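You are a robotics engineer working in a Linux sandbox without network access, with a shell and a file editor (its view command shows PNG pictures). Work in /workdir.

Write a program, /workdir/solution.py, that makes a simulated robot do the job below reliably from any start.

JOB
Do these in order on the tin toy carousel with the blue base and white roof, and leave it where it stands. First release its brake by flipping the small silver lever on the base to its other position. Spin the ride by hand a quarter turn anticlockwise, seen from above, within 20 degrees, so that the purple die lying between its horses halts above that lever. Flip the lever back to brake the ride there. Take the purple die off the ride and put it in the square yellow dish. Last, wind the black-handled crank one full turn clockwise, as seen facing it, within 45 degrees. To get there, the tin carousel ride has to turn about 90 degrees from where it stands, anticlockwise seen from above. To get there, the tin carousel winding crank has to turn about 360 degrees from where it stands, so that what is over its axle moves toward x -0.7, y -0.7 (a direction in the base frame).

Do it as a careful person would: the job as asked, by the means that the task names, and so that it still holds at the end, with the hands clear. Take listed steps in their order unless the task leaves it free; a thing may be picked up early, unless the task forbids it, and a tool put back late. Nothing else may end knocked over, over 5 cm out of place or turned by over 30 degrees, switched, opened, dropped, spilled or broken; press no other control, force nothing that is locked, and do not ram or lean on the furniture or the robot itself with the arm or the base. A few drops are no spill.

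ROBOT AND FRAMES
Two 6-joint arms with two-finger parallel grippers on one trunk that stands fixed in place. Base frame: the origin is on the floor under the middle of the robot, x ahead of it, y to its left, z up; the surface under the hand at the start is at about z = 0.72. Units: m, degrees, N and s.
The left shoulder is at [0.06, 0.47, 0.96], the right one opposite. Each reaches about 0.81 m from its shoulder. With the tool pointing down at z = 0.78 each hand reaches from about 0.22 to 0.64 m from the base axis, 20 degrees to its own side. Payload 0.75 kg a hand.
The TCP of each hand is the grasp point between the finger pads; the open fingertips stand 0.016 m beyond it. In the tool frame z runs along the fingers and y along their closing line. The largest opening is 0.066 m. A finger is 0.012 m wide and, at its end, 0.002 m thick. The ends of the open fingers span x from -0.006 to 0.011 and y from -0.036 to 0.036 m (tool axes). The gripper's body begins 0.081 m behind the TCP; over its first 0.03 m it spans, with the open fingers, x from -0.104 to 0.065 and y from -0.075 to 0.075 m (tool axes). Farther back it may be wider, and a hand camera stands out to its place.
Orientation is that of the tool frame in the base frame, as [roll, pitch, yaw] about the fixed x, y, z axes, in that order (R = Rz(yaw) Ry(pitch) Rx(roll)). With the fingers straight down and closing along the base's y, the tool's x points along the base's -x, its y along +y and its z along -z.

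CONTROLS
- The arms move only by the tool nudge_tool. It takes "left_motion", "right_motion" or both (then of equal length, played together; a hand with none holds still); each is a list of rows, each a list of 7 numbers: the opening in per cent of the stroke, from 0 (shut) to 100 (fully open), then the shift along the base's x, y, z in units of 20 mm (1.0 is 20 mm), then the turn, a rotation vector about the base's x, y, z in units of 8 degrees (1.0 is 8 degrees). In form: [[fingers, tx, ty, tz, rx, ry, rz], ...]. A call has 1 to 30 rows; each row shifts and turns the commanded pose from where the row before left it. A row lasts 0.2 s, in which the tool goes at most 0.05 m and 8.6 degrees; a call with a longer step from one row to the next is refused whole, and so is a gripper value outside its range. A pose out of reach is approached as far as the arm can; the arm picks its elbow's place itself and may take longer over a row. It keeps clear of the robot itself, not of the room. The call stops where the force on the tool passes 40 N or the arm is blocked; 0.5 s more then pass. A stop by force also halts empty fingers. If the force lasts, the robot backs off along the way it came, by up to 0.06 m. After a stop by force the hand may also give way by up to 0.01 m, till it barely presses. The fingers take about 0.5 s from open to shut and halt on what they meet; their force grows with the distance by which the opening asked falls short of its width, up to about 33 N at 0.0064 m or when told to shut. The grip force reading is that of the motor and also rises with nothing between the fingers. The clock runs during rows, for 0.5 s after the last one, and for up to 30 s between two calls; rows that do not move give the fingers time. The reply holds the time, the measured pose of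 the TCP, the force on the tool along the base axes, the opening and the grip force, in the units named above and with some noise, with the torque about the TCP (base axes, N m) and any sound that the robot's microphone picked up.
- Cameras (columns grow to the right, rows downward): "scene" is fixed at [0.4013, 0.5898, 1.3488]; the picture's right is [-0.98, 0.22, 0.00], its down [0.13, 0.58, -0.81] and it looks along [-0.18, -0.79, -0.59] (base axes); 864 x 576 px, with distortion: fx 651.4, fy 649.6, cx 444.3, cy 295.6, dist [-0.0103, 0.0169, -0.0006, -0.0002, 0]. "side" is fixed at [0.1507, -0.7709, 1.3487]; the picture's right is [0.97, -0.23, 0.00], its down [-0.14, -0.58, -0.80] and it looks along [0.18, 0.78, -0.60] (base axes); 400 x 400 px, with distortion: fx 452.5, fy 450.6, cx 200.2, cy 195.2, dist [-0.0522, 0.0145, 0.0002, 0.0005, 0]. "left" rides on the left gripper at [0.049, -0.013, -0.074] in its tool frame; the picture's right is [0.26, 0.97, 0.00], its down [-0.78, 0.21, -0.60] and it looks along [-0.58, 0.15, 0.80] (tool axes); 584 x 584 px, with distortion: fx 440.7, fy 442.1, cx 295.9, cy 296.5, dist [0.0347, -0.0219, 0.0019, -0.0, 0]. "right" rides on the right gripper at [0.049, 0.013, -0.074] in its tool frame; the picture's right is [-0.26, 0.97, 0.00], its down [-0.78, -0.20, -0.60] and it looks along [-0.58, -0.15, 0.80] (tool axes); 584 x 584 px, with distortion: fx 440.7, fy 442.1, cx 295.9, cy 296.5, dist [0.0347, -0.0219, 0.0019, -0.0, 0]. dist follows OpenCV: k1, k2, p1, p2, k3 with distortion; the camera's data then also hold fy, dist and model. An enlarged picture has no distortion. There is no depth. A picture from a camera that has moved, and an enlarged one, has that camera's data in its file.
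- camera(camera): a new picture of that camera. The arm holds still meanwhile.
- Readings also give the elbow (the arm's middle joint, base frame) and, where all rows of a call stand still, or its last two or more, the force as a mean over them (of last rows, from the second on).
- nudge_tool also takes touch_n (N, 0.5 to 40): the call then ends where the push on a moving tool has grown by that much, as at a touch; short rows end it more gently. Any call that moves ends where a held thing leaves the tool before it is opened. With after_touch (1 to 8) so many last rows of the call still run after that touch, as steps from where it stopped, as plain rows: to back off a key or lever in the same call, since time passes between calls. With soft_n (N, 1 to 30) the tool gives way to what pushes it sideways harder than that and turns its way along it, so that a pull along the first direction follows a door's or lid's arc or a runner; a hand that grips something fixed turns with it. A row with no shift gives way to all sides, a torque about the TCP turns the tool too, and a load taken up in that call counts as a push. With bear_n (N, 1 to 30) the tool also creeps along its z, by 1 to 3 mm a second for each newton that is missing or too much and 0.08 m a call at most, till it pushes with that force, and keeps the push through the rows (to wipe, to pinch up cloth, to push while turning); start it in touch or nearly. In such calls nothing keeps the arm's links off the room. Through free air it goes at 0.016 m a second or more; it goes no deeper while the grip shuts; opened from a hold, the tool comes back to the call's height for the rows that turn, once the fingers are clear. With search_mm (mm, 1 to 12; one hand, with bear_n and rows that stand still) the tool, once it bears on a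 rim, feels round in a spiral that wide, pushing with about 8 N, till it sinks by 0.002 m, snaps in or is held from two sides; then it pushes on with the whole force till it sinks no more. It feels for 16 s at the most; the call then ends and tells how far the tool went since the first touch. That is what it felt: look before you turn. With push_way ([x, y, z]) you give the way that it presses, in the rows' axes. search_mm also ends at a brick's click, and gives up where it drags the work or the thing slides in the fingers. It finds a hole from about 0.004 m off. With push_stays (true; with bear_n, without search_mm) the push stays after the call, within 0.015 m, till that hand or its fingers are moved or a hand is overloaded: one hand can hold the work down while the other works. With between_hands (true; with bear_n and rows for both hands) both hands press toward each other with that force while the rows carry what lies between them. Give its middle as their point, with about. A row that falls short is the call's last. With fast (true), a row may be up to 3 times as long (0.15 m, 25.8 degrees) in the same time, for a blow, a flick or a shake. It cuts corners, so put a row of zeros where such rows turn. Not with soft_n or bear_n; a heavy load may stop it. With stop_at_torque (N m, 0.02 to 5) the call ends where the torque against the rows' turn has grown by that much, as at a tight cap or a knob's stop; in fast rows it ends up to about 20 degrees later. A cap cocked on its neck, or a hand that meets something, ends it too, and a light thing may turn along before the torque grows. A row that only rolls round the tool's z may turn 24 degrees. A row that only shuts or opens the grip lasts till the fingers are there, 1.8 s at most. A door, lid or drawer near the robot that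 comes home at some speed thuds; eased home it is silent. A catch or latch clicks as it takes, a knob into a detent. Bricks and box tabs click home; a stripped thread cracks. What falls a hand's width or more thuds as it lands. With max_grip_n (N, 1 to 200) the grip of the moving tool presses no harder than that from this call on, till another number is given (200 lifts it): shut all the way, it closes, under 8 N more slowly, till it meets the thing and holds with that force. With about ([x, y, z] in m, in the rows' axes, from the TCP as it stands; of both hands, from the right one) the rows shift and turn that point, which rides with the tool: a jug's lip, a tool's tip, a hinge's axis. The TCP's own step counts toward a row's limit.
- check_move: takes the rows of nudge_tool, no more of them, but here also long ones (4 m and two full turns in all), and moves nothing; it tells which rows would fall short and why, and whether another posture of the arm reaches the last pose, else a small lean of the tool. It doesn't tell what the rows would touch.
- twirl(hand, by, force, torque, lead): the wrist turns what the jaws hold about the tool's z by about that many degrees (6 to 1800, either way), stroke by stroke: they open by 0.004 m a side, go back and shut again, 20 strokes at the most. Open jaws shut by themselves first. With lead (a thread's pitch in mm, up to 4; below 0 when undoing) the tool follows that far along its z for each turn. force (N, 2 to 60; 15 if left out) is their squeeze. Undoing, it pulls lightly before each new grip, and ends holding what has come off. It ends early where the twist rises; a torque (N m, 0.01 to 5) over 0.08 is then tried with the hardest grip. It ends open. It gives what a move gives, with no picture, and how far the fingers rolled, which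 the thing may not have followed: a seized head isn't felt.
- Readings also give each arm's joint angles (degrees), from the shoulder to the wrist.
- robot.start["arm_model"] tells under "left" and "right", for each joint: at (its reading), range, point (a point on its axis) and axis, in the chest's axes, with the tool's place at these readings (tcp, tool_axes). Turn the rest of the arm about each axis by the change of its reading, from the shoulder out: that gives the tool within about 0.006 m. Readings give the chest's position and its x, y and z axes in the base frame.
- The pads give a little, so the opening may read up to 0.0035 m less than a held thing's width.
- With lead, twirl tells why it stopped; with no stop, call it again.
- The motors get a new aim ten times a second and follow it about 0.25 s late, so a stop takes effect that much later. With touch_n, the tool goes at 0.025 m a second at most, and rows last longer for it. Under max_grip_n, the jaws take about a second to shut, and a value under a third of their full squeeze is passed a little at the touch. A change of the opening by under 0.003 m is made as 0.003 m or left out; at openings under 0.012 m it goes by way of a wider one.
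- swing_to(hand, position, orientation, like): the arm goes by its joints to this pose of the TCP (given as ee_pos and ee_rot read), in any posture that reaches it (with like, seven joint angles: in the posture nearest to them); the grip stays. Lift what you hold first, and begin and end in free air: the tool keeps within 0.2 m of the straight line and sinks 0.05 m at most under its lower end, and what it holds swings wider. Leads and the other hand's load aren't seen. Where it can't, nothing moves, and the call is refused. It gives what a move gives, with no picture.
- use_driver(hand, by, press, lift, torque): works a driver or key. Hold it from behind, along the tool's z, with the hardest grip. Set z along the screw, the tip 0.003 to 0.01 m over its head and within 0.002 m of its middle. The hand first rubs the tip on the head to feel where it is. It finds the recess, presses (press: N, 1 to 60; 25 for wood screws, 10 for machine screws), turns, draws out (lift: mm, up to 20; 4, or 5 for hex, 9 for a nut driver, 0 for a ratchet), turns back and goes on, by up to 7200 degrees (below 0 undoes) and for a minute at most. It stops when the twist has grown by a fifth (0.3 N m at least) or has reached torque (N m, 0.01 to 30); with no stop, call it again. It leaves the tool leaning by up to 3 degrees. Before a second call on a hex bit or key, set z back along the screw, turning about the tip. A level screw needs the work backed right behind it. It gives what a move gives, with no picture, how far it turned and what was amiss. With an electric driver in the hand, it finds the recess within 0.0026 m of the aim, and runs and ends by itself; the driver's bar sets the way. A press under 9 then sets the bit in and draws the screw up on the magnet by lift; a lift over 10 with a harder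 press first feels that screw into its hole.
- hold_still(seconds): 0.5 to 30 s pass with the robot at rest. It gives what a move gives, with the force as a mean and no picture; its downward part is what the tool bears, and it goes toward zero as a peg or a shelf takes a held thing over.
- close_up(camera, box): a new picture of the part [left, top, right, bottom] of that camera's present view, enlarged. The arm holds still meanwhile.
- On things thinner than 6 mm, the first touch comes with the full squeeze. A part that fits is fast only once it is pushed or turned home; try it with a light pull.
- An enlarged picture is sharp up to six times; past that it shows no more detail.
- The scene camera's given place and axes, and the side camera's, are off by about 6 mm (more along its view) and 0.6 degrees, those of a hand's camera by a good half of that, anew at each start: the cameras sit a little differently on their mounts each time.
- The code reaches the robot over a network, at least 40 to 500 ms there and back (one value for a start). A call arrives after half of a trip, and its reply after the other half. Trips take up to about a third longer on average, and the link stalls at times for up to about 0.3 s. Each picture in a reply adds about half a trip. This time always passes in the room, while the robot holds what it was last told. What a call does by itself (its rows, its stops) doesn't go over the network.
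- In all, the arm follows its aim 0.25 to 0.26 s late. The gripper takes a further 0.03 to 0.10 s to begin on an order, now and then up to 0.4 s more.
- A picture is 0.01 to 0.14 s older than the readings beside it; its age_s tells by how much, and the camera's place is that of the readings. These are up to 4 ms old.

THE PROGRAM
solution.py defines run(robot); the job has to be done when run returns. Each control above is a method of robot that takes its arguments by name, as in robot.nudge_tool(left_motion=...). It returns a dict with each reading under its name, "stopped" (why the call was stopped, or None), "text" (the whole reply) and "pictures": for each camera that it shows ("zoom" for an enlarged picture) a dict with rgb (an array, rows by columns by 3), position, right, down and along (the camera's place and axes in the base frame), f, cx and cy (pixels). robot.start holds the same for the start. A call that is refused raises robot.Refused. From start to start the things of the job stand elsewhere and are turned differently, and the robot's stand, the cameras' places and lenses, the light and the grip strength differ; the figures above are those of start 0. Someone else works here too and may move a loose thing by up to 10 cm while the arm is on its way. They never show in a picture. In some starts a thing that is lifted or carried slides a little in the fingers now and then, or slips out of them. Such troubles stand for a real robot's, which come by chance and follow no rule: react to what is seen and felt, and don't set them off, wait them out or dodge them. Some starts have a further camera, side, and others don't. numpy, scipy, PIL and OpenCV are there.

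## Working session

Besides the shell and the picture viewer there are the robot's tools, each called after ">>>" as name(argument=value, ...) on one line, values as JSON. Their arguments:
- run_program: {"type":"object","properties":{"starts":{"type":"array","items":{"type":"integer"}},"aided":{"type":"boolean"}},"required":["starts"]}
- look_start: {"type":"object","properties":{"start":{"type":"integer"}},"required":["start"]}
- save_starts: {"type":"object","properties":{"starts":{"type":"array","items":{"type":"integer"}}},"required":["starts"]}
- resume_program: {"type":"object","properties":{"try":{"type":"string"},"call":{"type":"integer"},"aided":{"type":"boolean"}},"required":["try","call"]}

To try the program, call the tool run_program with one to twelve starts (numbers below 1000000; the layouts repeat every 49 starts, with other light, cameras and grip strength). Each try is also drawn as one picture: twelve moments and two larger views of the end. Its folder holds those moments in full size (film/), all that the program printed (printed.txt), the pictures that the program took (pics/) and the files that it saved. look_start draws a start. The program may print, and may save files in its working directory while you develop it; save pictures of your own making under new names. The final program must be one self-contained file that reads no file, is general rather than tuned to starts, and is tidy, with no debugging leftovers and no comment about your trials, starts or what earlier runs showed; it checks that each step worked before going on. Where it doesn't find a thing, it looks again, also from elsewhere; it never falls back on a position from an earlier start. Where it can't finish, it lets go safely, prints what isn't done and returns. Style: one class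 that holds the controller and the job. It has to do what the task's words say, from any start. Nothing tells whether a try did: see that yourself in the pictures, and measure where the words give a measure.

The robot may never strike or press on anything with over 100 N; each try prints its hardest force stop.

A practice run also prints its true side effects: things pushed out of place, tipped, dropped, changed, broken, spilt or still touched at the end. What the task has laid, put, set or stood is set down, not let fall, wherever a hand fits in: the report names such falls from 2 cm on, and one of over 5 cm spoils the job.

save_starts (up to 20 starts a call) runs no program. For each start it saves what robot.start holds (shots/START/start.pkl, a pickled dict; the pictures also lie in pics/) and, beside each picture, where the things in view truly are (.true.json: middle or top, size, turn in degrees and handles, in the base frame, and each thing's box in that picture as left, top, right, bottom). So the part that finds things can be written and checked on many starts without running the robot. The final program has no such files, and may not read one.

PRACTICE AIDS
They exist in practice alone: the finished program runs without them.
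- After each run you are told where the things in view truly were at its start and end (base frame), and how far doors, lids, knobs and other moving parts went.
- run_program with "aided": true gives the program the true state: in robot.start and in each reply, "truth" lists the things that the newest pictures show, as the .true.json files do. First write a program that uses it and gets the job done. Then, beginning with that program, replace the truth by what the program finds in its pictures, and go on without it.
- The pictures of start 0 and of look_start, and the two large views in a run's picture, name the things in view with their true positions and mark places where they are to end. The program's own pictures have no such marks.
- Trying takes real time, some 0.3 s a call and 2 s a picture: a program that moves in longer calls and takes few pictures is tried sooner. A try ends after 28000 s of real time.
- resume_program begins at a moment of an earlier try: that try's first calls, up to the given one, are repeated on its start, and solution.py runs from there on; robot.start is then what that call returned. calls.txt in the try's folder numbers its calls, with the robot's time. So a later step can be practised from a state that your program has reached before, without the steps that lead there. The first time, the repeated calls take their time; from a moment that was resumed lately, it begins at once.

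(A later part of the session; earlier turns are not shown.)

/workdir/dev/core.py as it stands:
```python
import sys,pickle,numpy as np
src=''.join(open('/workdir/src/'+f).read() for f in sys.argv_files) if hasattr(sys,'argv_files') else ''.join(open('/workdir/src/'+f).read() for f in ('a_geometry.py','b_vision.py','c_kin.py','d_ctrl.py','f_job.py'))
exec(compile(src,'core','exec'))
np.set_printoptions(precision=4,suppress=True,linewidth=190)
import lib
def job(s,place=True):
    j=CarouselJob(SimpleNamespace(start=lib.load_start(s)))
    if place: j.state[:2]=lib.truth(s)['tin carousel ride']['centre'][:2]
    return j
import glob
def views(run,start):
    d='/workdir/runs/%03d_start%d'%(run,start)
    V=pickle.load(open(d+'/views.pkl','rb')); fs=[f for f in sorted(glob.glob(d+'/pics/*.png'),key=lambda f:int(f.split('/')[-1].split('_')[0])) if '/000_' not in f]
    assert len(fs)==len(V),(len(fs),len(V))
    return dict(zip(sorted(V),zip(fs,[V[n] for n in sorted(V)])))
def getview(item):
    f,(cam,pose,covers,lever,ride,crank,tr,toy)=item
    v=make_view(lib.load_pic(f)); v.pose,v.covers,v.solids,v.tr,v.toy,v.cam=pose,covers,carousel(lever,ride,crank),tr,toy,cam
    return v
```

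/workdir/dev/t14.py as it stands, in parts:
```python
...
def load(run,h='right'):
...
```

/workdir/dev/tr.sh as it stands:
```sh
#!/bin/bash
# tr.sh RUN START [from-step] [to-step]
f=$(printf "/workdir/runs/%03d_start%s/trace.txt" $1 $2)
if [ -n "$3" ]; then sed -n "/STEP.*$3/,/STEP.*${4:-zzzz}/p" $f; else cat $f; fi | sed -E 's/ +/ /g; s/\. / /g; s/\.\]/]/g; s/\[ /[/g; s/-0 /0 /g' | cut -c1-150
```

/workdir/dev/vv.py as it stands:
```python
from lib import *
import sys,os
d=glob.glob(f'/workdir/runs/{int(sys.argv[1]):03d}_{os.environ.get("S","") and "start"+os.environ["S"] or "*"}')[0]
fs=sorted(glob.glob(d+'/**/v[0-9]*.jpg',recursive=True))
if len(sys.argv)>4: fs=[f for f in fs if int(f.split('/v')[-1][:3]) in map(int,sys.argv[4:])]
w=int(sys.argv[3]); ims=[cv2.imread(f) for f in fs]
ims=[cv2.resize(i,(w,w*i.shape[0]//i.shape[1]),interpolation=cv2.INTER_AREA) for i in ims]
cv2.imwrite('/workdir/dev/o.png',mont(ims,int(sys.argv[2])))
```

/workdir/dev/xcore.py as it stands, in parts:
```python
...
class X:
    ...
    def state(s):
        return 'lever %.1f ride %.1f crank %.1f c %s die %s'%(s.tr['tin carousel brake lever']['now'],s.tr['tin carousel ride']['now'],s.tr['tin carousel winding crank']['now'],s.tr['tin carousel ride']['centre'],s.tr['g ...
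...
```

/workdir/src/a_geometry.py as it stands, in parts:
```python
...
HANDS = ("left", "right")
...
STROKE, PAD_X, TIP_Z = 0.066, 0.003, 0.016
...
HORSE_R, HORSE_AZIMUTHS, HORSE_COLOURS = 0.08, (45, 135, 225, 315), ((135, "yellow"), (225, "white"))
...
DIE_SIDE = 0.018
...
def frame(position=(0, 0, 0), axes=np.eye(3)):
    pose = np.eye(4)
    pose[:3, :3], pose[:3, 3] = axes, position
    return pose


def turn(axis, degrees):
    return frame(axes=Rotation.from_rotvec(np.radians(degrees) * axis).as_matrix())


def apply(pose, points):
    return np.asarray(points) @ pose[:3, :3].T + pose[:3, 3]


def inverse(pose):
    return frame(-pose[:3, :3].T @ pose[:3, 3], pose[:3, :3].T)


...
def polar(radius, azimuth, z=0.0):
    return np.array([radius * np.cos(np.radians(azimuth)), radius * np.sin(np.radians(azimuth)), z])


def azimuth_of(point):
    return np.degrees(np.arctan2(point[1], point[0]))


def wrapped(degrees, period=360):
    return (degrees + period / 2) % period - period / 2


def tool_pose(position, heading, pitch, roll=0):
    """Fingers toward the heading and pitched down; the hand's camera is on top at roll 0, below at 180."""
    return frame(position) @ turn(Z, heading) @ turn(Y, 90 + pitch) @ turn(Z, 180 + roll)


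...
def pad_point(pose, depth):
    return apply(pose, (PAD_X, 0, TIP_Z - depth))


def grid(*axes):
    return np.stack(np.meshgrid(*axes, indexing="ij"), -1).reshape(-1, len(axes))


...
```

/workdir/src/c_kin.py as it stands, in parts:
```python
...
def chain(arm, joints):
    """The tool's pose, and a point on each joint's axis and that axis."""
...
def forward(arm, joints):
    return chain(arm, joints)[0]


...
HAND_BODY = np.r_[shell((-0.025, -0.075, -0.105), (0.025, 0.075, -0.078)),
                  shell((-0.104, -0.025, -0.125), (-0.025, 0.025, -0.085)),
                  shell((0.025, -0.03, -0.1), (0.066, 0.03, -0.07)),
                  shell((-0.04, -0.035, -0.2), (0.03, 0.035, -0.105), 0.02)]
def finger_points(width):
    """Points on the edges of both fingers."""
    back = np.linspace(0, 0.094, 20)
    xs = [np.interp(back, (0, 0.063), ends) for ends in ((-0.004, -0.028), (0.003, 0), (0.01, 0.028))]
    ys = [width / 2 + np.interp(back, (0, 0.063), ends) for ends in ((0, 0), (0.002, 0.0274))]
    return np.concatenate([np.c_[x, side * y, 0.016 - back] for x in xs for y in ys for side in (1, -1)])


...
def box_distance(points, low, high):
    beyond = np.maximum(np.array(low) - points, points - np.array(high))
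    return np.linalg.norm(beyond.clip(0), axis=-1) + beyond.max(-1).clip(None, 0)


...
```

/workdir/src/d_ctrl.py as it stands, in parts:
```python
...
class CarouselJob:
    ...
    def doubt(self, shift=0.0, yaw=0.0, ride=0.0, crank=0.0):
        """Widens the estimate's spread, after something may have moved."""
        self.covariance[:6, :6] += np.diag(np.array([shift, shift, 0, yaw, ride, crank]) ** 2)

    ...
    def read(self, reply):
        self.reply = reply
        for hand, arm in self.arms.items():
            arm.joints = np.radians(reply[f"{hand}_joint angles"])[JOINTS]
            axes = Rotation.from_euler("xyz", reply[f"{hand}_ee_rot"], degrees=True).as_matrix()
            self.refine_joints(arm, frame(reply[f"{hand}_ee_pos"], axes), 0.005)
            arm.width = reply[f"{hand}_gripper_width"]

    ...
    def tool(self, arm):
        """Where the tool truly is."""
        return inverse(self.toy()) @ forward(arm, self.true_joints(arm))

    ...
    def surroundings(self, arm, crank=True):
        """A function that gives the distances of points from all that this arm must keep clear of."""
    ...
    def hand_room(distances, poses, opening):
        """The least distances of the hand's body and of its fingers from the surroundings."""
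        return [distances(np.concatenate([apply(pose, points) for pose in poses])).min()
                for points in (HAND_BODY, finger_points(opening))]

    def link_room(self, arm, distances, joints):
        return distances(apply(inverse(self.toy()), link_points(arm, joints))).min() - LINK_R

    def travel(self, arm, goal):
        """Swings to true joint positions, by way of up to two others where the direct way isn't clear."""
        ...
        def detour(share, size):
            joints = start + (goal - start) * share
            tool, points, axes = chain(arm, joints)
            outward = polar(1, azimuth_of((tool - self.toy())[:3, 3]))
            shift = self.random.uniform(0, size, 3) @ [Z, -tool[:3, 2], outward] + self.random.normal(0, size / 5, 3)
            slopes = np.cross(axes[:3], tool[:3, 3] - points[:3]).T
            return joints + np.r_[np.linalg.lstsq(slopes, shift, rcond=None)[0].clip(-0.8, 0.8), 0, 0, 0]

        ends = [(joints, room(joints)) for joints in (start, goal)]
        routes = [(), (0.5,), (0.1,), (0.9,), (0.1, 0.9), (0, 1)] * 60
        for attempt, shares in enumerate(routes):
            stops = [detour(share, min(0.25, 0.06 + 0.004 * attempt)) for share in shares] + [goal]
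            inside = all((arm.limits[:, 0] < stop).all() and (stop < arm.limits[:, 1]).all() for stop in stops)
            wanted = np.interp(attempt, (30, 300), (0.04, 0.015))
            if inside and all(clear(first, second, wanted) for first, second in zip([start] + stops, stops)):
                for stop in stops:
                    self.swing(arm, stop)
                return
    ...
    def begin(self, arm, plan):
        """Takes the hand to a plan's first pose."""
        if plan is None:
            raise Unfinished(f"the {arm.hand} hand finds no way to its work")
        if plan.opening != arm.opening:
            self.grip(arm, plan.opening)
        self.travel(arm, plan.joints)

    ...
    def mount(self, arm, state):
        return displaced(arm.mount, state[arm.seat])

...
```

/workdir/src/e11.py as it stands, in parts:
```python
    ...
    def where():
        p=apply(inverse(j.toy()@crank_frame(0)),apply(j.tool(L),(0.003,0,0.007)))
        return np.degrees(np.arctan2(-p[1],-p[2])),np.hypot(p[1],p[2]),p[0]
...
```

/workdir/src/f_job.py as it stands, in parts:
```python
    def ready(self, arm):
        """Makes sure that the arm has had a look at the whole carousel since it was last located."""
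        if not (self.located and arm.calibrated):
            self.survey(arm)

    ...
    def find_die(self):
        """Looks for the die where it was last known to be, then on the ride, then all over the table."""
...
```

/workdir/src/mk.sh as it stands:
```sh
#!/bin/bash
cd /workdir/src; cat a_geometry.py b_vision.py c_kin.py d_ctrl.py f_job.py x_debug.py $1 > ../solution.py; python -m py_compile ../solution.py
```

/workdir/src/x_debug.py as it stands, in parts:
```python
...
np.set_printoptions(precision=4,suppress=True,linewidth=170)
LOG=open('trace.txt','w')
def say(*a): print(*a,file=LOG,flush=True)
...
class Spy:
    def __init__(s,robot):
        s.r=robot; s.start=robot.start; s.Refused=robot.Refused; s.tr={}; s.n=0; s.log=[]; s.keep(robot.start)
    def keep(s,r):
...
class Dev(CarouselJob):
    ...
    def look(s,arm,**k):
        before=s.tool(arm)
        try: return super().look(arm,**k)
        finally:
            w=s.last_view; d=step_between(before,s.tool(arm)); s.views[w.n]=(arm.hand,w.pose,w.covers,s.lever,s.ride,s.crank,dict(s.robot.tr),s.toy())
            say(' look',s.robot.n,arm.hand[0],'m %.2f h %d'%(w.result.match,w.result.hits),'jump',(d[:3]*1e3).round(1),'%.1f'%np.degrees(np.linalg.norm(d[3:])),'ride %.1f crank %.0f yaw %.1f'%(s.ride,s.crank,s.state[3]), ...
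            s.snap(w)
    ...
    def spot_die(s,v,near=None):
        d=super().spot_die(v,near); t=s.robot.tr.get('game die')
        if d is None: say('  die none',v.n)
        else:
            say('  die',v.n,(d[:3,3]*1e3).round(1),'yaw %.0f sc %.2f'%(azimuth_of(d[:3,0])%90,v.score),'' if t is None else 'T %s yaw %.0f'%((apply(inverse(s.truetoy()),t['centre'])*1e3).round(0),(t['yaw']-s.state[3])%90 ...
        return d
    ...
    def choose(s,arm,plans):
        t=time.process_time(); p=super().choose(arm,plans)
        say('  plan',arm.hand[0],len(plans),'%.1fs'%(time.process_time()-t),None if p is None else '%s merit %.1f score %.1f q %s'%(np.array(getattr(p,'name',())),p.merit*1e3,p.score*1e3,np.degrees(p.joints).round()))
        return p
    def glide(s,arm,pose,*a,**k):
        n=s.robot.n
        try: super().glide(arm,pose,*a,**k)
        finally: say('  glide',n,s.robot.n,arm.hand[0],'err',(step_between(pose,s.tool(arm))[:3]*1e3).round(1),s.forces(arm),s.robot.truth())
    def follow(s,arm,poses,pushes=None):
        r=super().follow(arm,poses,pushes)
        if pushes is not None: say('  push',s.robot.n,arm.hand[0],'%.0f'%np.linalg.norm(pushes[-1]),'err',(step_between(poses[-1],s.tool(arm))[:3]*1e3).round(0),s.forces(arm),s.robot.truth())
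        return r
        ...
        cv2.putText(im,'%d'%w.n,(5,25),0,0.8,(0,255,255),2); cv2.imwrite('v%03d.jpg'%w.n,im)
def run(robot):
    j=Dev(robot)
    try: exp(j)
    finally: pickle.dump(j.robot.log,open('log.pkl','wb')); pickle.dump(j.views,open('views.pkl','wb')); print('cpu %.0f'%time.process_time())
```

View /workdir/dev/o.png

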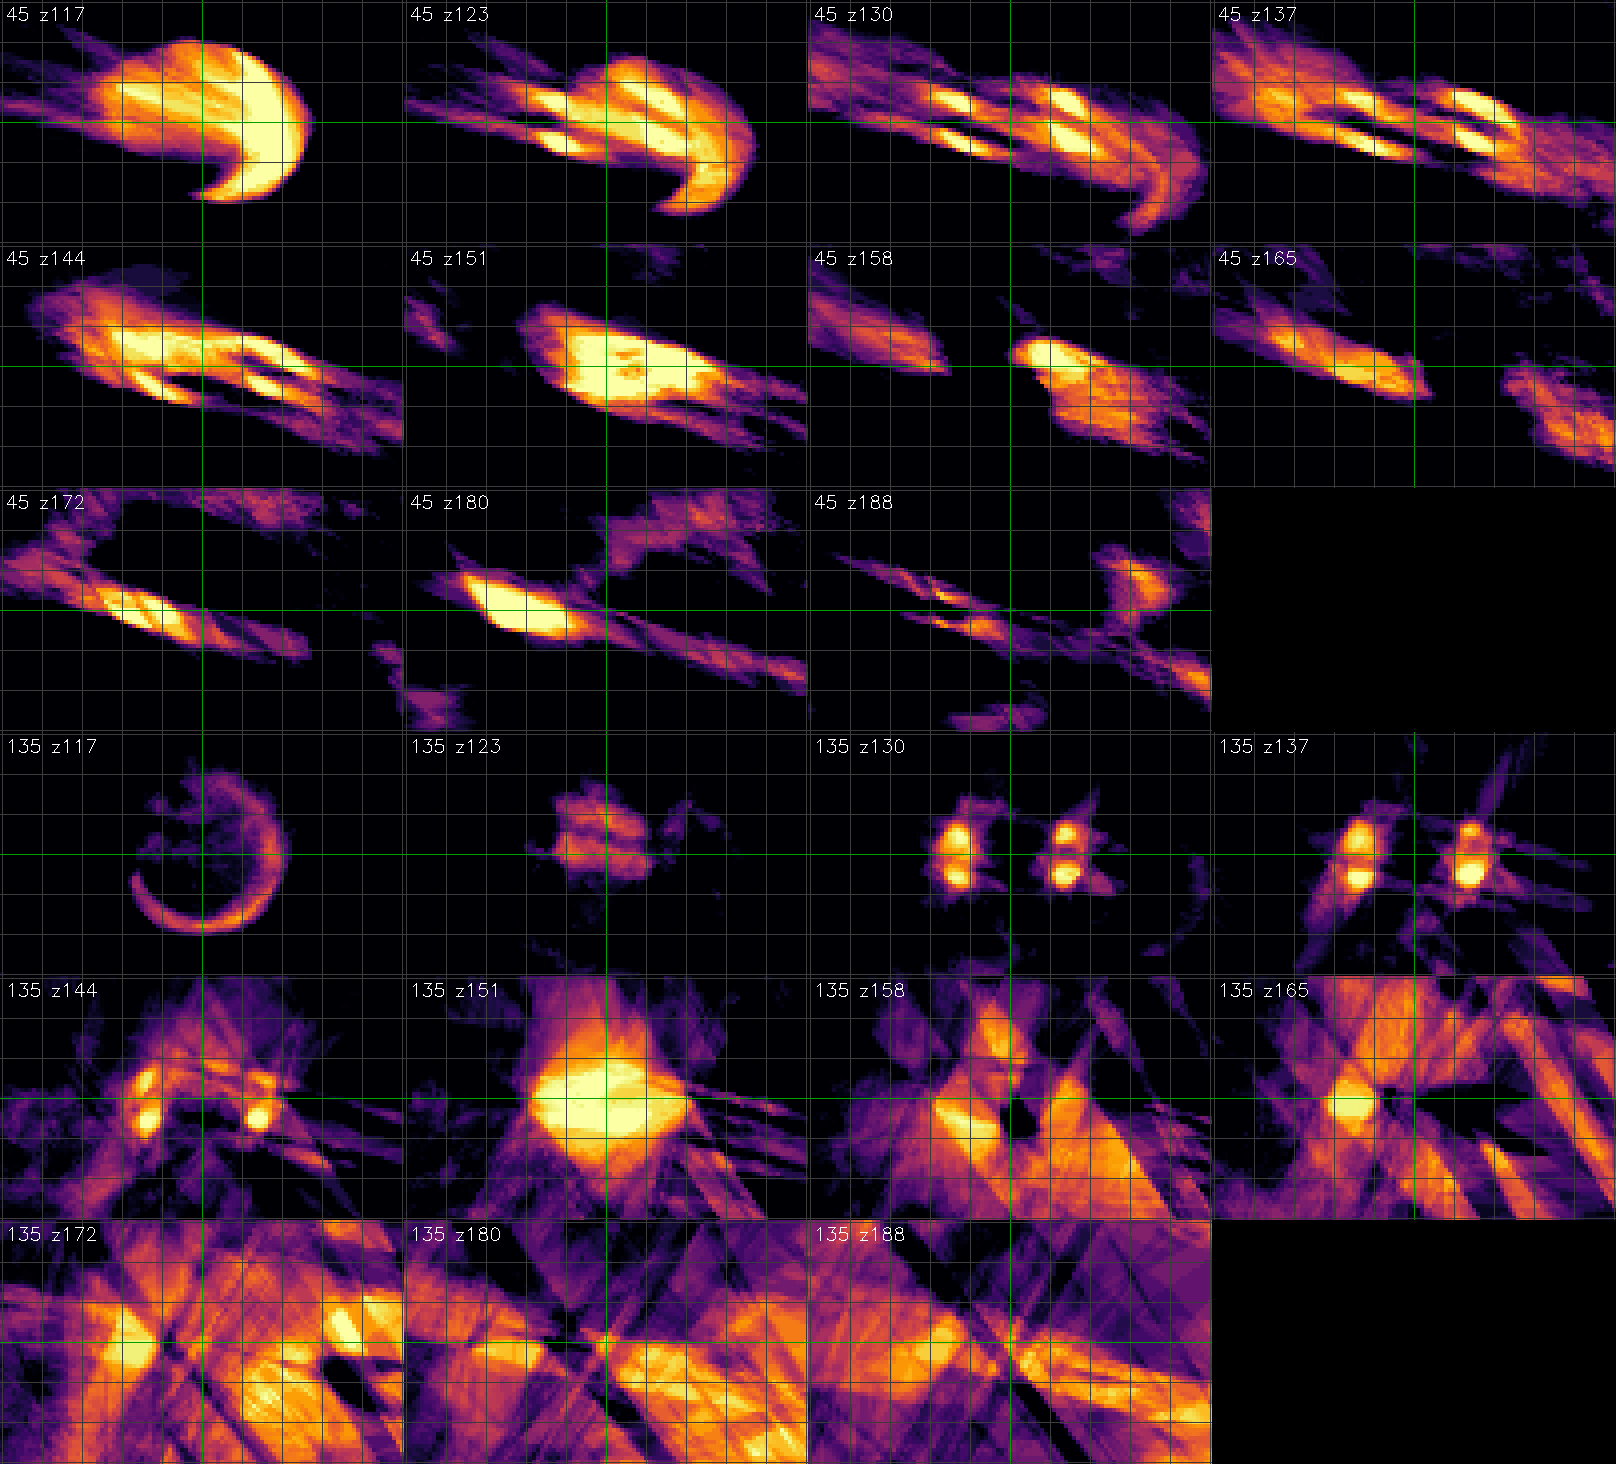

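```bash
cd /workdir/dev; cat > t32.py <<'EOF'
from core import *
import sys
def parts(points,ride,az):
    local = apply(inverse(turn(Z, ride + az) @ frame(HORSE_R * X)), points)
    section = np.c_[np.hypot(local[:, 0], local[:, 1]), local[:, 2]]
    d={'foot':box_distance(section, (-1, 0), (0.021, 0.12)),
       'legs':np.where(local[:,2]<0.15,np.hypot(np.abs(local[:,0])-0.0055,np.abs(local[:,1])-0.014)-0.003,1),
       'body':(np.linalg.norm((local-(0,0,0.152))/(0.009,0.02,0.009),axis=1)-1)*0.013,
       'box':box_distance(local, (-0.009, -0.021, 0), (0.009, 0.025, 0.168)),
       'head':box_distance(local, (-0.007, -0.036, 0.168), (0.007, -0.008, 0.193))}
    return ' '.join('%s %.1f'%(k,v.min()*1e3) for k,v in d.items())
for run,s in ((22,17),(22,5),(21,0),(21,5),(17,0)):
    V=views(run,s); j=job(s)
    log=pickle.load(open('/workdir/runs/%03d_start%d/log.pkl'%(run,s),'rb'))
    for n in V:
        cam,pose,cov,lever,ride,crank,tr,toy=V[n][1]
        if cam not in HANDS: continue
        arm=j.arms[cam]; tool=pose@inverse(j.mount(arm,j.state)); tip=pad_point(tool,0)
        if np.hypot(*tip[:2])<0.12 and 0.11<tip[2]<0.14:
            w=log[n-2][2][cam+'_gripper_width']
            f=apply(tool,finger_points(w)); tr_=tr['tin carousel ride']['now']
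            print(run,s,n,(tip*1e3).round(1),'head %.0f w %.1f ride %.1f T %.1f'%(azimuth_of(tool[:3,2]),w*1e3,ride,tr_),'| K',parts(f,ride,45),'| Y',parts(f,ride,135))
EOF
python t32.py
```

```text
22 17 113 [-63.7 -10.  127.5] head 0 w 30.6 ride 90.2 T 89.8 | K foot 28.3 legs 28.3 body 18.6 box 19.8 head 57.1 | Y foot 10.0 legs 10.8 body 8.6 box 6.4 head 14.3
22 17 118 [-40.6 -12.  127.1] head -0 w 30.6 ride 90.8 T 94.4 | K foot 20.9 legs 21.7 body 16.7 box 10.7 head 44.4 | Y foot 0.9 legs 2.1 body -0.2 box -3.0 head 5.4
22 17 138 [-60.4 -13.7 131.1] head -0 w 31.7 ride 97.8 T 97.7 | K foot 20.3 legs 19.8 body 12.4 box 11.3 head 47.1 | Y foot 14.9 legs 15.4 body 11.1 box 10.7 head 11.7
22 17 142 [-40.1 -12.8 126. ] head -0 w 31.7 ride 98.1 T 98.9 | K foot 11.5 legs 12.4 body 9.0 box 1.7 head 36.0 | Y foot 8.2 legs 8.0 body 5.6 box 3.6 head 5.9
22 17 180 [-52.  -18.6 128.6] head -0 w 31.0 ride 102.1 T 102.5 | K foot 17.0 legs 17.1 body 12.2 box 5.4 head 39.4 | Y foot 12.2 legs 12.4 body 9.0 box 7.6 head 6.5
22 17 183 [-27.8 -22.4 125.8] head -1 w 30.6 ride 102.7 T 107.0 | K foot 10.3 legs 9.6 body 5.4 box 1.4 head 29.7 | Y foot 1.7 legs 2.9 body 2.1 box -2.9 head 1.2
22 5 158 [-85.2  -8.7 127. ] head -22 w 30.0 ride 92.9 T 92.0 | K foot 27.5 legs 27.7 body 17.2 box 19.2 head 53.7 | Y foot 31.3 legs 32.6 body 27.7 box 28.3 head 34.3
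22 5 160 [-65.9 -14.8 125.5] head -22 w 30.0 ride 92.9 T 92.0 | K foot 19.0 legs 19.1 body 10.3 box 9.1 head 42.3 | Y foot 14.5 legs 14.5 body 17.7 box 10.0 head 23.1
21 0 122 [-82.7  -4.3 122.1] head 10 w 37.0 ride 92.0 T 92.1 | K foot 26.1 legs 28.1 body 26.2 box 20.1 head 65.9 | Y foot 21.0 legs 22.9 body 20.0 box 18.5 head 22.9
21 0 126 [-59.3   1.3 122.3] head 10 w 37.0 ride 92.1 T 92.2 | K foot 12.5 legs 13.7 body 11.9 box 5.6 head 48.6 | Y foot 14.7 legs 13.5 body 7.7 box 9.2 head 9.4
21 5 19 [-66.4  99.7 114.3] head -55 w 0.0 ride -0.3 T 0.0 | K foot 104.8 legs 107.7 body 86.2 box 99.3 head 140.6 | Y foot 19.8 legs 29.2 body 60.7 box 27.5 head 50.8
21 5 127 [-80.6   5.1 124.1] head -29 w 33.0 ride 81.4 T 81.3 | K foot 26.0 legs 26.5 body 16.9 box 18.5 head 53.8 | Y foot 23.7 legs 25.5 body 26.0 box 21.3 head 31.7
21 5 131 [-63.7  -5.7 122.8] head -29 w 33.0 ride 81.5 T 81.3 | K foot 20.1 legs 19.3 body 11.0 box 10.8 head 44.3 | Y foot 6.7 legs 7.4 body 15.7 box 2.6 head 21.5
17 0 114 [-74.    1.4 121.5] head 5 w 34.0 ride 90.6 T 90.7 | K foot 19.1 legs 20.6 body 19.5 box 12.1 head 57.7 | Y foot 22.0 legs 23.4 body 17.4 box 18.7 head 19.4
17 0 116 [-51.8   4.1 122. ] head 5 w 34.0 ride 90.7 T 90.7 | K foot 10.6 legs 9.8 body 7.0 box 2.2 head 41.9 | Y foot 15.8 legs 14.0 body 8.6 box 9.4 head 5.3
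17 0 216 [-107.7  -51.4  115.2] head 25 w 0.0 ride 91.7 T 93.0 | K foot 90.9 legs 93.9 body 67.9 box 85.4 head 128.1 | Y foot 27.8 legs 32.1 body 55.8 box 28.2 head 48.0
17 0 270 [-107.   -51.8  117.6] head 25 w 0.0 ride 92.4 T 93.0 | K foot 90.1 legs 93.1 body 67.0 box 84.6 head 126.6 | Y foot 27.9 legs 32.1 body 53.7 box 28.1 head 46.5
```

```bash
cd /workdir/src; python - <<'EOF'
s=open('x_debug.py').read()
s=s.replace('''        s.r=robot; s.start=robot.start; s.Refused''','''        s.r=robot; s.start=robot.start if RESUME is None else pickle.load(open('/workdir/shots/%d/start.pkl'%RESUME,'rb')); s.Refused''')
s=s.replace('''LOG=open''','''RESUME=None
LOG=open''')
s=s.replace('''def run(robot):''','''def resume(j):
    j.read(j.robot.r.start)
    for a in j.arms.values(): a.command=a.joints; a.opening=a.width
    j.robot.camera(camera='scene'); j.robot.camera(camera='side')
    t=j.robot.tr; j.state[:2]=t['tin carousel ride']['centre'][:2]; j.state[j.RIDE]=t['tin carousel ride']['now']; j.doubt(0.003,1); j.located=True
    j.first_lever,j.first_ride,j.first_crank=-25,0,0
def run(robot):''')
open('x_debug.py','w').write(s)
EOF
cat > e12.py <<'EOF'
RESUME=17
def exp(j):
    resume(j)
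    j.dish=frame((0,-1,0))
    j.find_die()
    arm=j.right
    distances,plans=j.surroundings(arm),[]
    centre=j.die[:3,3]
    gap = azimuth_of(centre) - wrapped(azimuth_of(centre) - j.ride, 90)
    for heading,pitch in grid(gap+180+np.arange(-30,31,3),(18,20,22)):
        def pose(back,lift=0.0,heading=heading,pitch=pitch):
            return tool_pose(j.die[:3,3]+polar(0.003-back,heading,DIE_SIDE/2+lift),heading,pitch)@frame((0.001,0,-TIP_Z))
        poses=[pose(0.13,0.01),pose(0.04,0.006),pose(0,0.003),pose(0.045)]
        body,tips=j.hand_room(distances,poses,0)
        plans.append(SimpleNamespace(pose=pose,poses=poses,opening=0.0,merit=min(body,0.005)+min(tips,0.01),name=(heading,pitch,body,tips)))
    for p in sorted(plans,key=lambda p:-p.merit)[:8]: say(np.array(p.name))
    plan=j.choose(arm,plans)
    j.begin(arm,plan)
    for back,lift,tol in ((0.04,0.006,0.003),(0.018,0.004,0.002),(0,0.003,0.0015)):
        v=j.look(arm); d=j.spot_die(v,j.die)
        if d is not None: j.die=d
        j.glide(arm,plan.pose(back,lift),tol,0.006)
    v=j.look(arm); j.spot_die(v,j.die)
    poses=[plan.pose(0,0.001),plan.pose(0,-0.001)]
    rest=[[plan.pose(b,-0.001) for b in np.arange(0.005,0.016,0.005)+k] for k in (0,0.015,0.03)]
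    j.follow(arm,poses,np.outer((1,4),-Z))
    v=j.look(arm); j.spot_die(v)
    for poses in rest:
        j.follow(arm,poses,[-4*Z]*len(poses))
        v=j.look(arm); j.spot_die(v)
    j.glide(arm,frame(0.008*Z)@j.tool(arm),0.003)
    j.glide(arm,plan.pose(0.075,0.01),0.003)
    v=j.look(arm); j.spot_die(v)
EOF
./mk.sh e12.py
```

```text
(no output)
```

>>> resume_program(try="022_start17", call=95, aided=true)

```text
start 17: the program crashed; ended at 181 s after 9 calls; force stops 0; side effects: none; picture: runs/023_start17/film.png
truly, at the start (base frame, m): tin carousel brake lever middle [0.38, 0.051, 0.763], turned to -0.0 degrees (shut 0.0, open 50.0); tin carousel ride middle [0.52, 0.05, 0.95], turned to 0.0 degrees (shut 0.0, open 360.0); game die middle [0.51, 0.074, 0.843], turned -145.0 degrees; finished badge dish middle [0.387, -0.341, 0.732], turned 43.0 degrees; tin carousel winding crank middle [0.404, 0.166, 0.744], turned to -0.0 degrees (shut 0.0, open 360.0); tin carousel middle [0.52, 0.05, 0.773], turned -135.0 degrees
truly, at the end (base frame, m): tin carousel brake lever middle [0.38, 0.051, 0.763], turned to -0.0 degrees (shut 0.0, open 50.0); tin carousel ride middle [0.52, 0.05, 0.95], turned to 89.8 degrees (shut 0.0, open 360.0); game die middle [0.496, 0.04, 0.843], turned -55.0 degrees; finished badge dish middle [0.387, -0.341, 0.732], turned 43.0 degrees; tin carousel winding crank middle [0.404, 0.166, 0.744], turned to 0.0 degrees (shut 0.0, open 360.0); tin carousel middle [0.52, 0.05, 0.773], turned -135.0 degrees
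truly, parts that move: tin carousel brake lever turns from 0 (shut) to 50 (open) degrees: -0 at the start, -0 to 50 on the way, -0 at the end; tin carousel ride turns from 0 (shut) to 360 (open) degrees: 0 at the start, -1.5 to 90.4 on the way, 89.8 at the end; tin carousel winding crank turns from 0 (shut) to 360 (open) degrees: -0 at the start, -0 to -0 on the way, 0 at the end
cpu 21
Traceback (most recent call last):
  File "solution.py", line 1513, in run
    try: exp(j)
         ~~~^^^
  File "solution.py", line 1532, in exp
    j.begin(arm,plan)
    ~~~~~~~^^^^^^^^^^
  File "solution.py", line 741, in begin
    self.travel(arm, plan.joints)
    ~~~~~~~~~~~^^^^^^^^^^^^^^^^^^
  File "solution.py", line 706, in travel
    raise Unfinished(f"there is no clear way for the {arm.hand} arm")
<run_path>.Unfinished: there is no clear way for the right arm
```

```bash
cd /workdir/dev; ./tr.sh 23 17; python - <<'EOF'
from core import *
j=job(17); j.state[4]=90
print(np.degrees(j.right.limits).round())
EOF
```

```text
 grip 4 r F [2 -17 3] w 65.6 g 0
 plan r 30 0.0s [] merit 86.9 score 86.8 q [92 34 95 -78 79 -16]
 look 6 r m 0.81 h 232 jump [6.1 -18.1 -10.6] 7.0 ride 89.9 crank 0 yaw -0.8 | T lev 0 ride 89.8 crank 0 c [0.52, 0.05] y 0
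 parts lever -25 [1 0.65] ride 0.54/0.31 [9.1 0 -5.6 -0.5]
 look 7 r m 0.81 h 233 jump [0.1 -0.4 0 ] 0.1 ride 89.9 crank 1 yaw -0.9 | T lev 0 ride 89.8 crank 0 c [0.52, 0.05] y 0
 die 7 [-23.6 -9.7 123 ] yaw 31 sc 0.87 T [-24 -10 123] yaw 36
 die 8 [-25.3 -9.8 123 ] yaw 33 sc 0.74 T [-24 -10 123] yaw 36
 dish none 7
[-15.0925 18 0.0016 0.0033]
[-18.0925 18 0.0016 0.0013]
[-12.0925 18 0.0016 0.0013]
[-15.0925 20 -0.0014 0.0025]
[-9.0925 18 0.0016 -0.0014]
[-21.0925 18 0.0016 -0.0016]
[-18.0925 20 -0.0014 0.0014]
[-12.0925 20 -0.0014 -0.0001]
 plan r 63 0.1s [11.9075 18 0.0016 -0.0059] merit -4.3 score -5.0 q [76 43 92 -94 60 -49]
 grip 9 r F [-1 18 -8] w 0.0 g 25
[[-175.  175.]
 [-104.   70.]
 [   2.  178.]
 [-175.  175.]
 [-105.  126.]
 [-175.  175.]]
```

```bash
cd /workdir/dev; cat > t33.py <<'EOF'
from core import *
j=job(17); j.state[4]=90
log=pickle.load(open('/workdir/runs/023_start17/log.pkl','rb'))
j.read(log[-1][2]); arm=j.right; arm.opening=0
print(np.degrees(arm.joints).round(),np.degrees(j.left.joints).round())
goal=np.radians([76,43,92,-94,60,-49]); d=j.surroundings(arm)
for q in np.linspace(arm.joints,goal,9):
    pose=inverse(j.toy())@forward(arm,q)
    print(np.degrees(q).round(),(pose[:3,3]*1e3).round(),np.round(np.array([j.link_room(arm,d,q),*j.hand_room(d,[pose],0)])*1e3,1))
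EOF
python t33.py
```

```text
[ 92.  35.  95. -78.  79. -16.] [ 10. -25. 105.   0. 100.  10.]
[ 92.  35.  95. -78.  79. -16.] [-285.  -61.  202.] [109.4  21.7  69. ]
[ 90.  36.  95. -80.  76. -20.] [-270.  -56.  196.] [103.   12.7  63.9]
[ 88.  37.  95. -82.  74. -24.] [-254.  -51.  190.] [96.5  4.1 62.4]
[ 86.  38.  94. -84.  72. -28.] [-238.  -47.  183.] [90.  -4.1 61.6]
[ 84.  39.  94. -86.  69. -32.] [-223.  -44.  176.] [83.4 -8.9 62.4]
[ 82.  40.  93. -88.  67. -36.] [-207.  -41.  168.] [ 76.8 -10.2  67.8]
[ 80.  41.  93. -90.  65. -41.] [-192.  -40.  161.] [70.2 -8.2 71.4]
[ 78.  42.  92. -92.  62. -45.] [-177.  -39.  153.] [63.5  4.6 55. ]
[ 76.  43.  92. -94.  60. -49.] [-162.  -39.  145.] [56.8 19.9 38.8]
```

```bash
cd /workdir/dev; cat >> t33.py <<'EOF'
j.swing=lambda arm,q:print('swing',np.degrees(q).round())
import time
for k in range(3):
    t=time.time()
    try: j.travel(arm,goal)
    except Unfinished as e: print(e)
    print(time.time()-t)
tool,points,axes=chain(arm,(arm.joints+goal)/2)
slopes = np.cross(axes[:3], tool[:3, 3] - points[:3]).T
print(np.linalg.svd(slopes)[1]); 
for sh in (0.05*Z,0.1*Z):
    dq=np.linalg.lstsq(slopes, sh, rcond=None)[0]; q=(arm.joints+goal)/2+np.r_[dq,0,0,0]; pose=inverse(j.toy())@forward(arm,q)
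    print(np.degrees(dq),(pose[:3,3]*1e3).round(),np.round(np.array([j.link_room(arm,d,q),*j.hand_room(d,[pose],0)])*1e3,1))
EOF
python t33.py | tail -12; grep -n "ROBOT_STAND" ../src/[a-f]*.py
```

```text
18.29433298110962
swing [129. -10. 126. -79.  77. -19.]
swing [ 79.   3. 104. -92.  62. -46.]
swing [ 76.  43.  92. -94.  60. -49.]
10.091461658477783
swing [115.   1. 120. -78.  79. -16.]
swing [ 73.   5. 124. -94.  60. -49.]
swing [ 76.  43.  92. -94.  60. -49.]
5.563809394836426
[0.6087 0.5206 0.1775]
[-0.     -6.613   1.6331] [-223.  -46.  225.] [129.1  36.6  84.6]
[ -0.     -13.226    3.2662] [-224.  -54.  274.] [173.2  84.4  87.1]
../src/a_geometry.py:20:LINK_R, ROBOT_STAND = 0.04, ((-1, -1, 0), (0.185, 1, 0.83))
../src/d_ctrl.py:169:            return np.min([points[:, 2], box_distance(apply(toy, points), *ROBOT_STAND),
```

View /workdir/runs/022_start5/film.png

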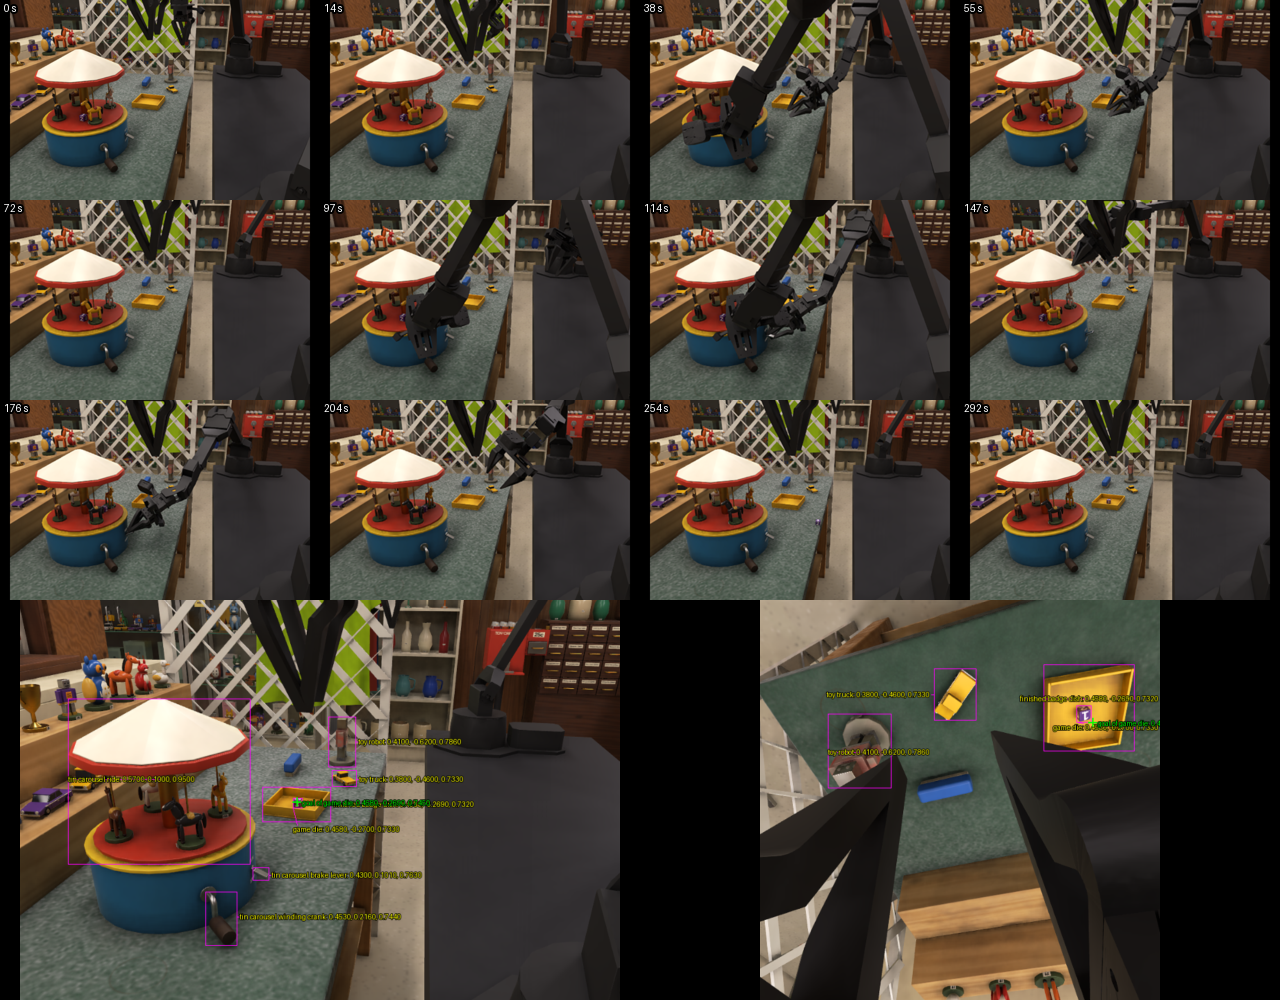

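```bash
cd /workdir/dev; head -6 t33.py > t34.py; cat >> t34.py <<'EOF'
tool,points,axes=chain(arm,(arm.joints+goal)/2)
slopes = np.cross(axes[:3], tool[:3, 3] - points[:3]).T
dq=np.linalg.lstsq(slopes, 0.08*Z, rcond=None)[0]; mid=(arm.joints+goal)/2+np.r_[dq,0,0,0]
for q in np.r_[np.linspace(arm.joints,mid,6),np.linspace(mid,goal,6)]:
    pose=inverse(j.toy())@forward(arm,q); b=apply(pose,HAND_BODY)
    print(np.degrees(q).round(),(pose[:3,3]*1e3).round(),np.round(np.array([j.link_room(arm,d,q),*j.hand_room(d,[pose],0)])*1e3,1),(apply(j.toy(),b[d(b).argmin()])*1e3).round())
EOF
python t34.py
```

```text
[ 92.  35.  95. -78.  79. -16.] [ 10. -25. 105.   0. 100.  10.]
[ 92.  35.  95. -78.  79. -16.] [-285.  -61.  202.] [109.4  21.7  69. ] [123.  24. 852.]
[ 90.  33.  96. -79.  77. -19.] [-273.  -58.  212.] [118.8  30.1  79.1] [135.  21. 860.]
[ 89.  32.  96. -81.  75. -22.] [-260.  -55.  222.] [128.1  38.7  91. ] [147.  18. 869.]
[ 87.  31.  96. -83.  73. -26.] [-248.  -53.  233.] [137.4  47.4 104.4] [159.  15. 877.]
[ 86.  30.  96. -84.  71. -29.] [-236.  -51.  244.] [146.6  56.3  97.9] [172.  10. 886.]
[ 84.  28.  96. -86.  69. -32.] [-224.  -50.  255.] [155.8  65.4  85.8] [185.   5. 895.]
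[ 84.  28.  96. -86.  69. -32.] [-224.  -50.  255.] [155.8  65.4  85.8] [185.   5. 895.]
[ 82.  31.  95. -87.  67. -36.] [-211.  -45.  234.] [136.6  46.1  72.2] [199.  -0. 874.]
[ 81.  34.  95. -89.  66. -39.] [-198.  -41.  213.] [117.1  29.7  61.6] [193. -11. 859.]
[ 79.  37.  94. -91.  64. -42.] [-186.  -39.  191.] [97.3 14.1 61.1] [187. -22. 844.]
[ 78.  40.  93. -92.  62. -46.] [-174.  -38.  168.] [77.1  8.1 64.8] [193.  17. 828.]
[ 76.  43.  92. -94.  60. -49.] [-162.  -39.  145.] [56.8 19.9 38.8] [205.   6. 804.]
```

```bash
cd /workdir/src; python - <<'EOF'
s=open('d_ctrl.py').read()
s=s.replace('''            shift = self.random.uniform(0, size, 3) @ [Z, -tool[:3, 2], outward] + self.random.normal(0, size / 5, 3)
''','''            sizes = self.random.uniform(0, size, 3) * np.r_[1, self.random.integers(0, 2, 2)]
            shift = sizes @ [Z, -tool[:3, 2], outward] + self.random.normal(0, size / 10, 3)
''')
s=s.replace("routes = [(), (0.5,), (0.1,), (0.9,), (0.1, 0.9), (0, 1)] * 60","routes = [(), (0.5,), (0,), (1,), (0.1, 0.9), (0, 1)] * 60")
open('d_ctrl.py','w').write(s)
s=open('e12.py').read()
s=s.replace("    arm=j.right\n","    arm=j.left; j.ready(arm)\n")
s=s.replace("poses=[pose(0.13,0.01),pose(0.04,0.006)","poses=[pose(0.14,0.04),pose(0.1,0.008),pose(0.04,0.006)")
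s=s.replace("((0.04,0.006,0.003),","((0.1,0.008,0.004),(0.04,0.006,0.003),")
open('e12.py','w').write(s)
EOF
./mk.sh e12.py; cd ../dev; python t33.py | sed -n 11,22p
```

```text
swing [ 94.  26.  95. -78.  79. -16.]
swing [ 75.  33.  94. -94.  60. -49.]
swing [ 76.  43.  92. -94.  60. -49.]
0.24338412284851074
swing [105.  16. 102. -79.  77. -19.]
swing [ 76.  37.  90. -92.  62. -46.]
swing [ 76.  43.  92. -94.  60. -49.]
0.4338982105255127
swing [ 76.  26.  98. -94.  60. -49.]
swing [ 76.  43.  92. -94.  60. -49.]
3.92749285697937
[0.6087 0.5206 0.1775]
```

>>> resume_program(try="022_start17", call=95, aided=true)

```text
start 17: the program crashed; ended at 219 s after 33 calls; force stops 0; side effects: none; picture: runs/024_start17/film.png
truly, at the start (base frame, m): tin carousel brake lever middle [0.38, 0.051, 0.763], turned to -0.0 degrees (shut 0.0, open 50.0); tin carousel ride middle [0.52, 0.05, 0.95], turned to 0.0 degrees (shut 0.0, open 360.0); game die middle [0.51, 0.074, 0.843], turned -145.0 degrees; finished badge dish middle [0.387, -0.341, 0.732], turned 43.0 degrees; tin carousel winding crank middle [0.404, 0.166, 0.744], turned to -0.0 degrees (shut 0.0, open 360.0); tin carousel middle [0.52, 0.05, 0.773], turned -135.0 degrees
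truly, at the end (base frame, m): tin carousel brake lever middle [0.38, 0.051, 0.763], turned to -0.0 degrees (shut 0.0, open 50.0); tin carousel ride middle [0.52, 0.05, 0.95], turned to 84.4 degrees (shut 0.0, open 360.0); game die middle [0.499, 0.041, 0.843], turned -61.0 degrees; finished badge dish middle [0.387, -0.341, 0.732], turned 43.0 degrees; tin carousel winding crank middle [0.404, 0.166, 0.744], turned to 0.0 degrees (shut 0.0, open 360.0); tin carousel middle [0.52, 0.05, 0.773], turned -135.0 degrees; toy car middle [0.78, -0.005, 0.835], turned 4.0 degrees; toy truck middle [0.78, 0.12, 0.837], turned 8.0 degrees; toy van middle [0.78, -0.13, 0.839], turned 8.0 degrees; toy van middle [0.78, 0.245, 0.839], turned -7.0 degrees; toy truck middle [0.33, -0.51, 0.733], turned -140.0 degrees; toy robot middle [0.36, -0.67, 0.786], turned -90.0 degrees; cat figurine middle [0.89, 0.065, 0.965], turned -75.0 degrees; toy truck middle [0.78, -0.255, 0.837], turned 4.0 degrees; duck figurine middle [0.888, -0.041, 0.959], turned -83.0 degrees; soft dusting brush middle [0.48, -0.57, 0.74], turned -90.0 degrees
truly, parts that move: tin carousel brake lever turns from 0 (shut) to 50 (open) degrees: -0 at the start, -0 to -0 on the way, -0 at the end; tin carousel ride turns from 0 (shut) to 360 (open) degrees: 0 at the start, 0 to 93.3 on the way, 84.4 at the end; tin carousel winding crank turns from 0 (shut) to 360 (open) degrees: -0 at the start, -0 to -0 on the way, 0 at the end
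cpu 6
Traceback (most recent call last):
  File "solution.py", line 1514, in run
    try: exp(j)
         ~~~^^^
  File "solution.py", line 1545, in exp
    v=j.look(arm); j.spot_die(v)
  File "solution.py", line 1452, in look
    try: return super().look(arm,**k)
                ~~~~~~~~~~~~^^^^^^^^^
  File "solution.py", line 855, in look
    raise Unfinished("the carousel isn't where it was")
<run_path>.Unfinished: the carousel isn't where it was
```

```bash
cd /workdir/dev; ./tr.sh 24 17
```

```text
 grip 4 r F [2 -17 4] w 65.6 g 0
 plan r 30 0.0s [] merit 86.9 score 86.8 q [92 34 95 -78 79 -16]
 look 6 r m 0.81 h 237 jump [6.1 -18.5 -10.2] 7.0 ride 90.0 crank 1 yaw -0.8 | T lev 0 ride 89.8 crank 0 c [0.52, 0.05] y 0
 parts lever -25 [1 0.66] ride 0.54/0.31 [9.1 0 -5.6 -0.3]
 look 7 r m 0.82 h 236 jump [0.1 -0.3 0 ] 0.0 ride 90.0 crank 1 yaw -0.9 | T lev 0 ride 89.8 crank 0 c [0.52, 0.05] y 0
 die 7 [-24.5 -9.9 123 ] yaw 31 sc 0.83 T [-24 -10 123] yaw 36
 die 8 [-25.5 -9.9 123 ] yaw 33 sc 0.73 T [-24 -10 123] yaw 36
 dish none 7
 grip 11 l F [-9 2 -11] w 65.8 g 0
 plan l 30 0.0s [] merit 91.2 score 88.7 q [84 0 135 -70 42 118]
 look 14 l m 0.75 h 292 jump [-0.1 1.7 3.3] 4.2 ride 90.0 crank 0 yaw -0.7 | T lev 0 ride 89.8 crank 0 c [0.52, 0.05] y 0
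 parts Crank 0.66/0.00 ride 0.50/0.36 [8.7 0 -5.2 -1.6]
 look 15 l m 0.74 h 289 jump [0 0.1 0 ] 0.1 ride 90.0 crank 0 yaw -0.7 | T lev 0 ride 89.8 crank 0 c [0.52, 0.05] y 0
[-14.9914 18 0.0016 0.0032]
[-17.9914 18 0.0016 0.0014]
[-11.9914 18 0.0016 0.0013]
[-14.9914 20 -0.0014 0.0025]
[-8.9914 18 0.0016 -0.0013]
[-20.9914 18 0.0016 -0.0015]
[-17.9914 20 -0.0014 0.0015]
[-11.9914 20 -0.0014 -0.0001]
 plan l 63 0.0s [-14.9914 18 0.0016 0.0032] merit 4.8 score 3.0 q [73 25 120 -108 57 -35]
 grip 16 l F [1 -4 5] w 0.0 g 25
 look 21 l m 0.94 h 118 jump [-2.3 -1.2 -1.9] 0.7 ride 90.0 crank 0 yaw -0.5 | T lev 0 ride 89.8 crank 0 c [0.52, 0.05] y 0
 die 21 [-24.8 -9.8 123 ] yaw 35 sc 0.82 T [-24 -10 123] yaw 36
 glide 21 22 l err [-0.7 -1.6 -1.6] F [-6 11 7] w 0.0 g 25 | T lev 0 ride 89.8 crank 0 c [0.52, 0.05] y 0
 look 23 l m 0.90 h 116 jump [-1.1 0.4 -0.3] 0.4 ride 90.1 crank 0 yaw -0.5 | T lev 0 ride 89.8 crank 0 c [0.52, 0.05] y 0
 die 23 [-25 -9.6 123 ] yaw 37 sc 0.80 T [-24 -10 123] yaw 35
 glide 23 24 l err [-1.1 0.6 -1.5] F [-9 12 7] w 0.0 g 25 | T lev 0 ride 89.8 crank 0 c [0.52, 0.05] y 0
 look 25 l m 0.89 h 58 jump [-0.3 -0.1 -0.1] 0.2 ride 90.1 crank 0 yaw -0.4 | T lev 0 ride 89.8 crank 0 c [0.52, 0.05] y 0
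 die 25 [-25.4 -9.8 123 ] yaw 38 sc 0.64 T [-24 -10 123] yaw 35
 glide 25 26 l err [-0.3 0.2 0.2] F [-9 12 7] w 0.0 g 25 | T lev 0 ride 89.8 crank 0 c [0.52, 0.05] y 0
 look 27 l m 0.70 h 54 jump [-0.8 0.1 0.2] 0.2 ride 90.1 crank 0 yaw -0.4 | T lev 0 ride 89.8 crank 0 c [0.52, 0.05] y 0
 die none 27
 glide 27 28 l err [-0.2 -1.1 -0.5] F [-9 13 7] w 0.0 g 25 | T lev 0 ride 92.7 crank 0 c [0.52, 0.05] y 0
 look 29 l m 0.64 h 47 jump [-0.8 -0.3 0.1] 0.5 ride 90.3 crank 0 yaw -0.3 | T lev 0 ride 92.7 crank 0 c [0.52, 0.05] y 0
 die none 29
 push 30 l 4 err [0 -1 3] F [-7 11 14] w 0.0 g 25 | T lev 0 ride 93.2 crank 0 c [0.52, 0.05] y 0
 look 31 l m 0.58 h 44 jump [-0.7 -0.2 0.5] 0.4 ride 90.5 crank 0 yaw -0.2 | T lev 0 ride 93.3 crank 0 c [0.52, 0.05] y 0
 die none 31
 push 32 l 4 err [-1 3 -3] F [4 -6 -1] w 0.0 g 25 | T lev 0 ride 84.4 crank 0 c [0.52, 0.05] y 0
 look 33 l m 0.41 h 26 jump [-0.2 -0.1 0 ] 0.1 ride 90.5 crank 0 yaw -0.2 | T lev 0 ride 84.4 crank 0 c [0.52, 0.05] y 0
```

```bash
cd /workdir/dev; S=17 python vv.py 24 3 520 23 25 27 29 31 33; sed -i 's/for run,s in ((22,17).*/for run,s in eval(sys.argv[1]):/; s/0.11<tip\[2\]<0.14/0.11<tip[2]<0.15/' t32.py; python t32.py "[(24,17)]"
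```

```text
Traceback (most recent call last):
  File "/workdir/dev/t32.py", line 13, in <module>
    V=views(run,s); j=job(s)
  File "/workdir/dev/core.py", line 14, in views
    assert len(fs)==len(V),(len(fs),len(V))
           ^^^^^^^^^^^^^^^
AssertionError: (15, 12)
```

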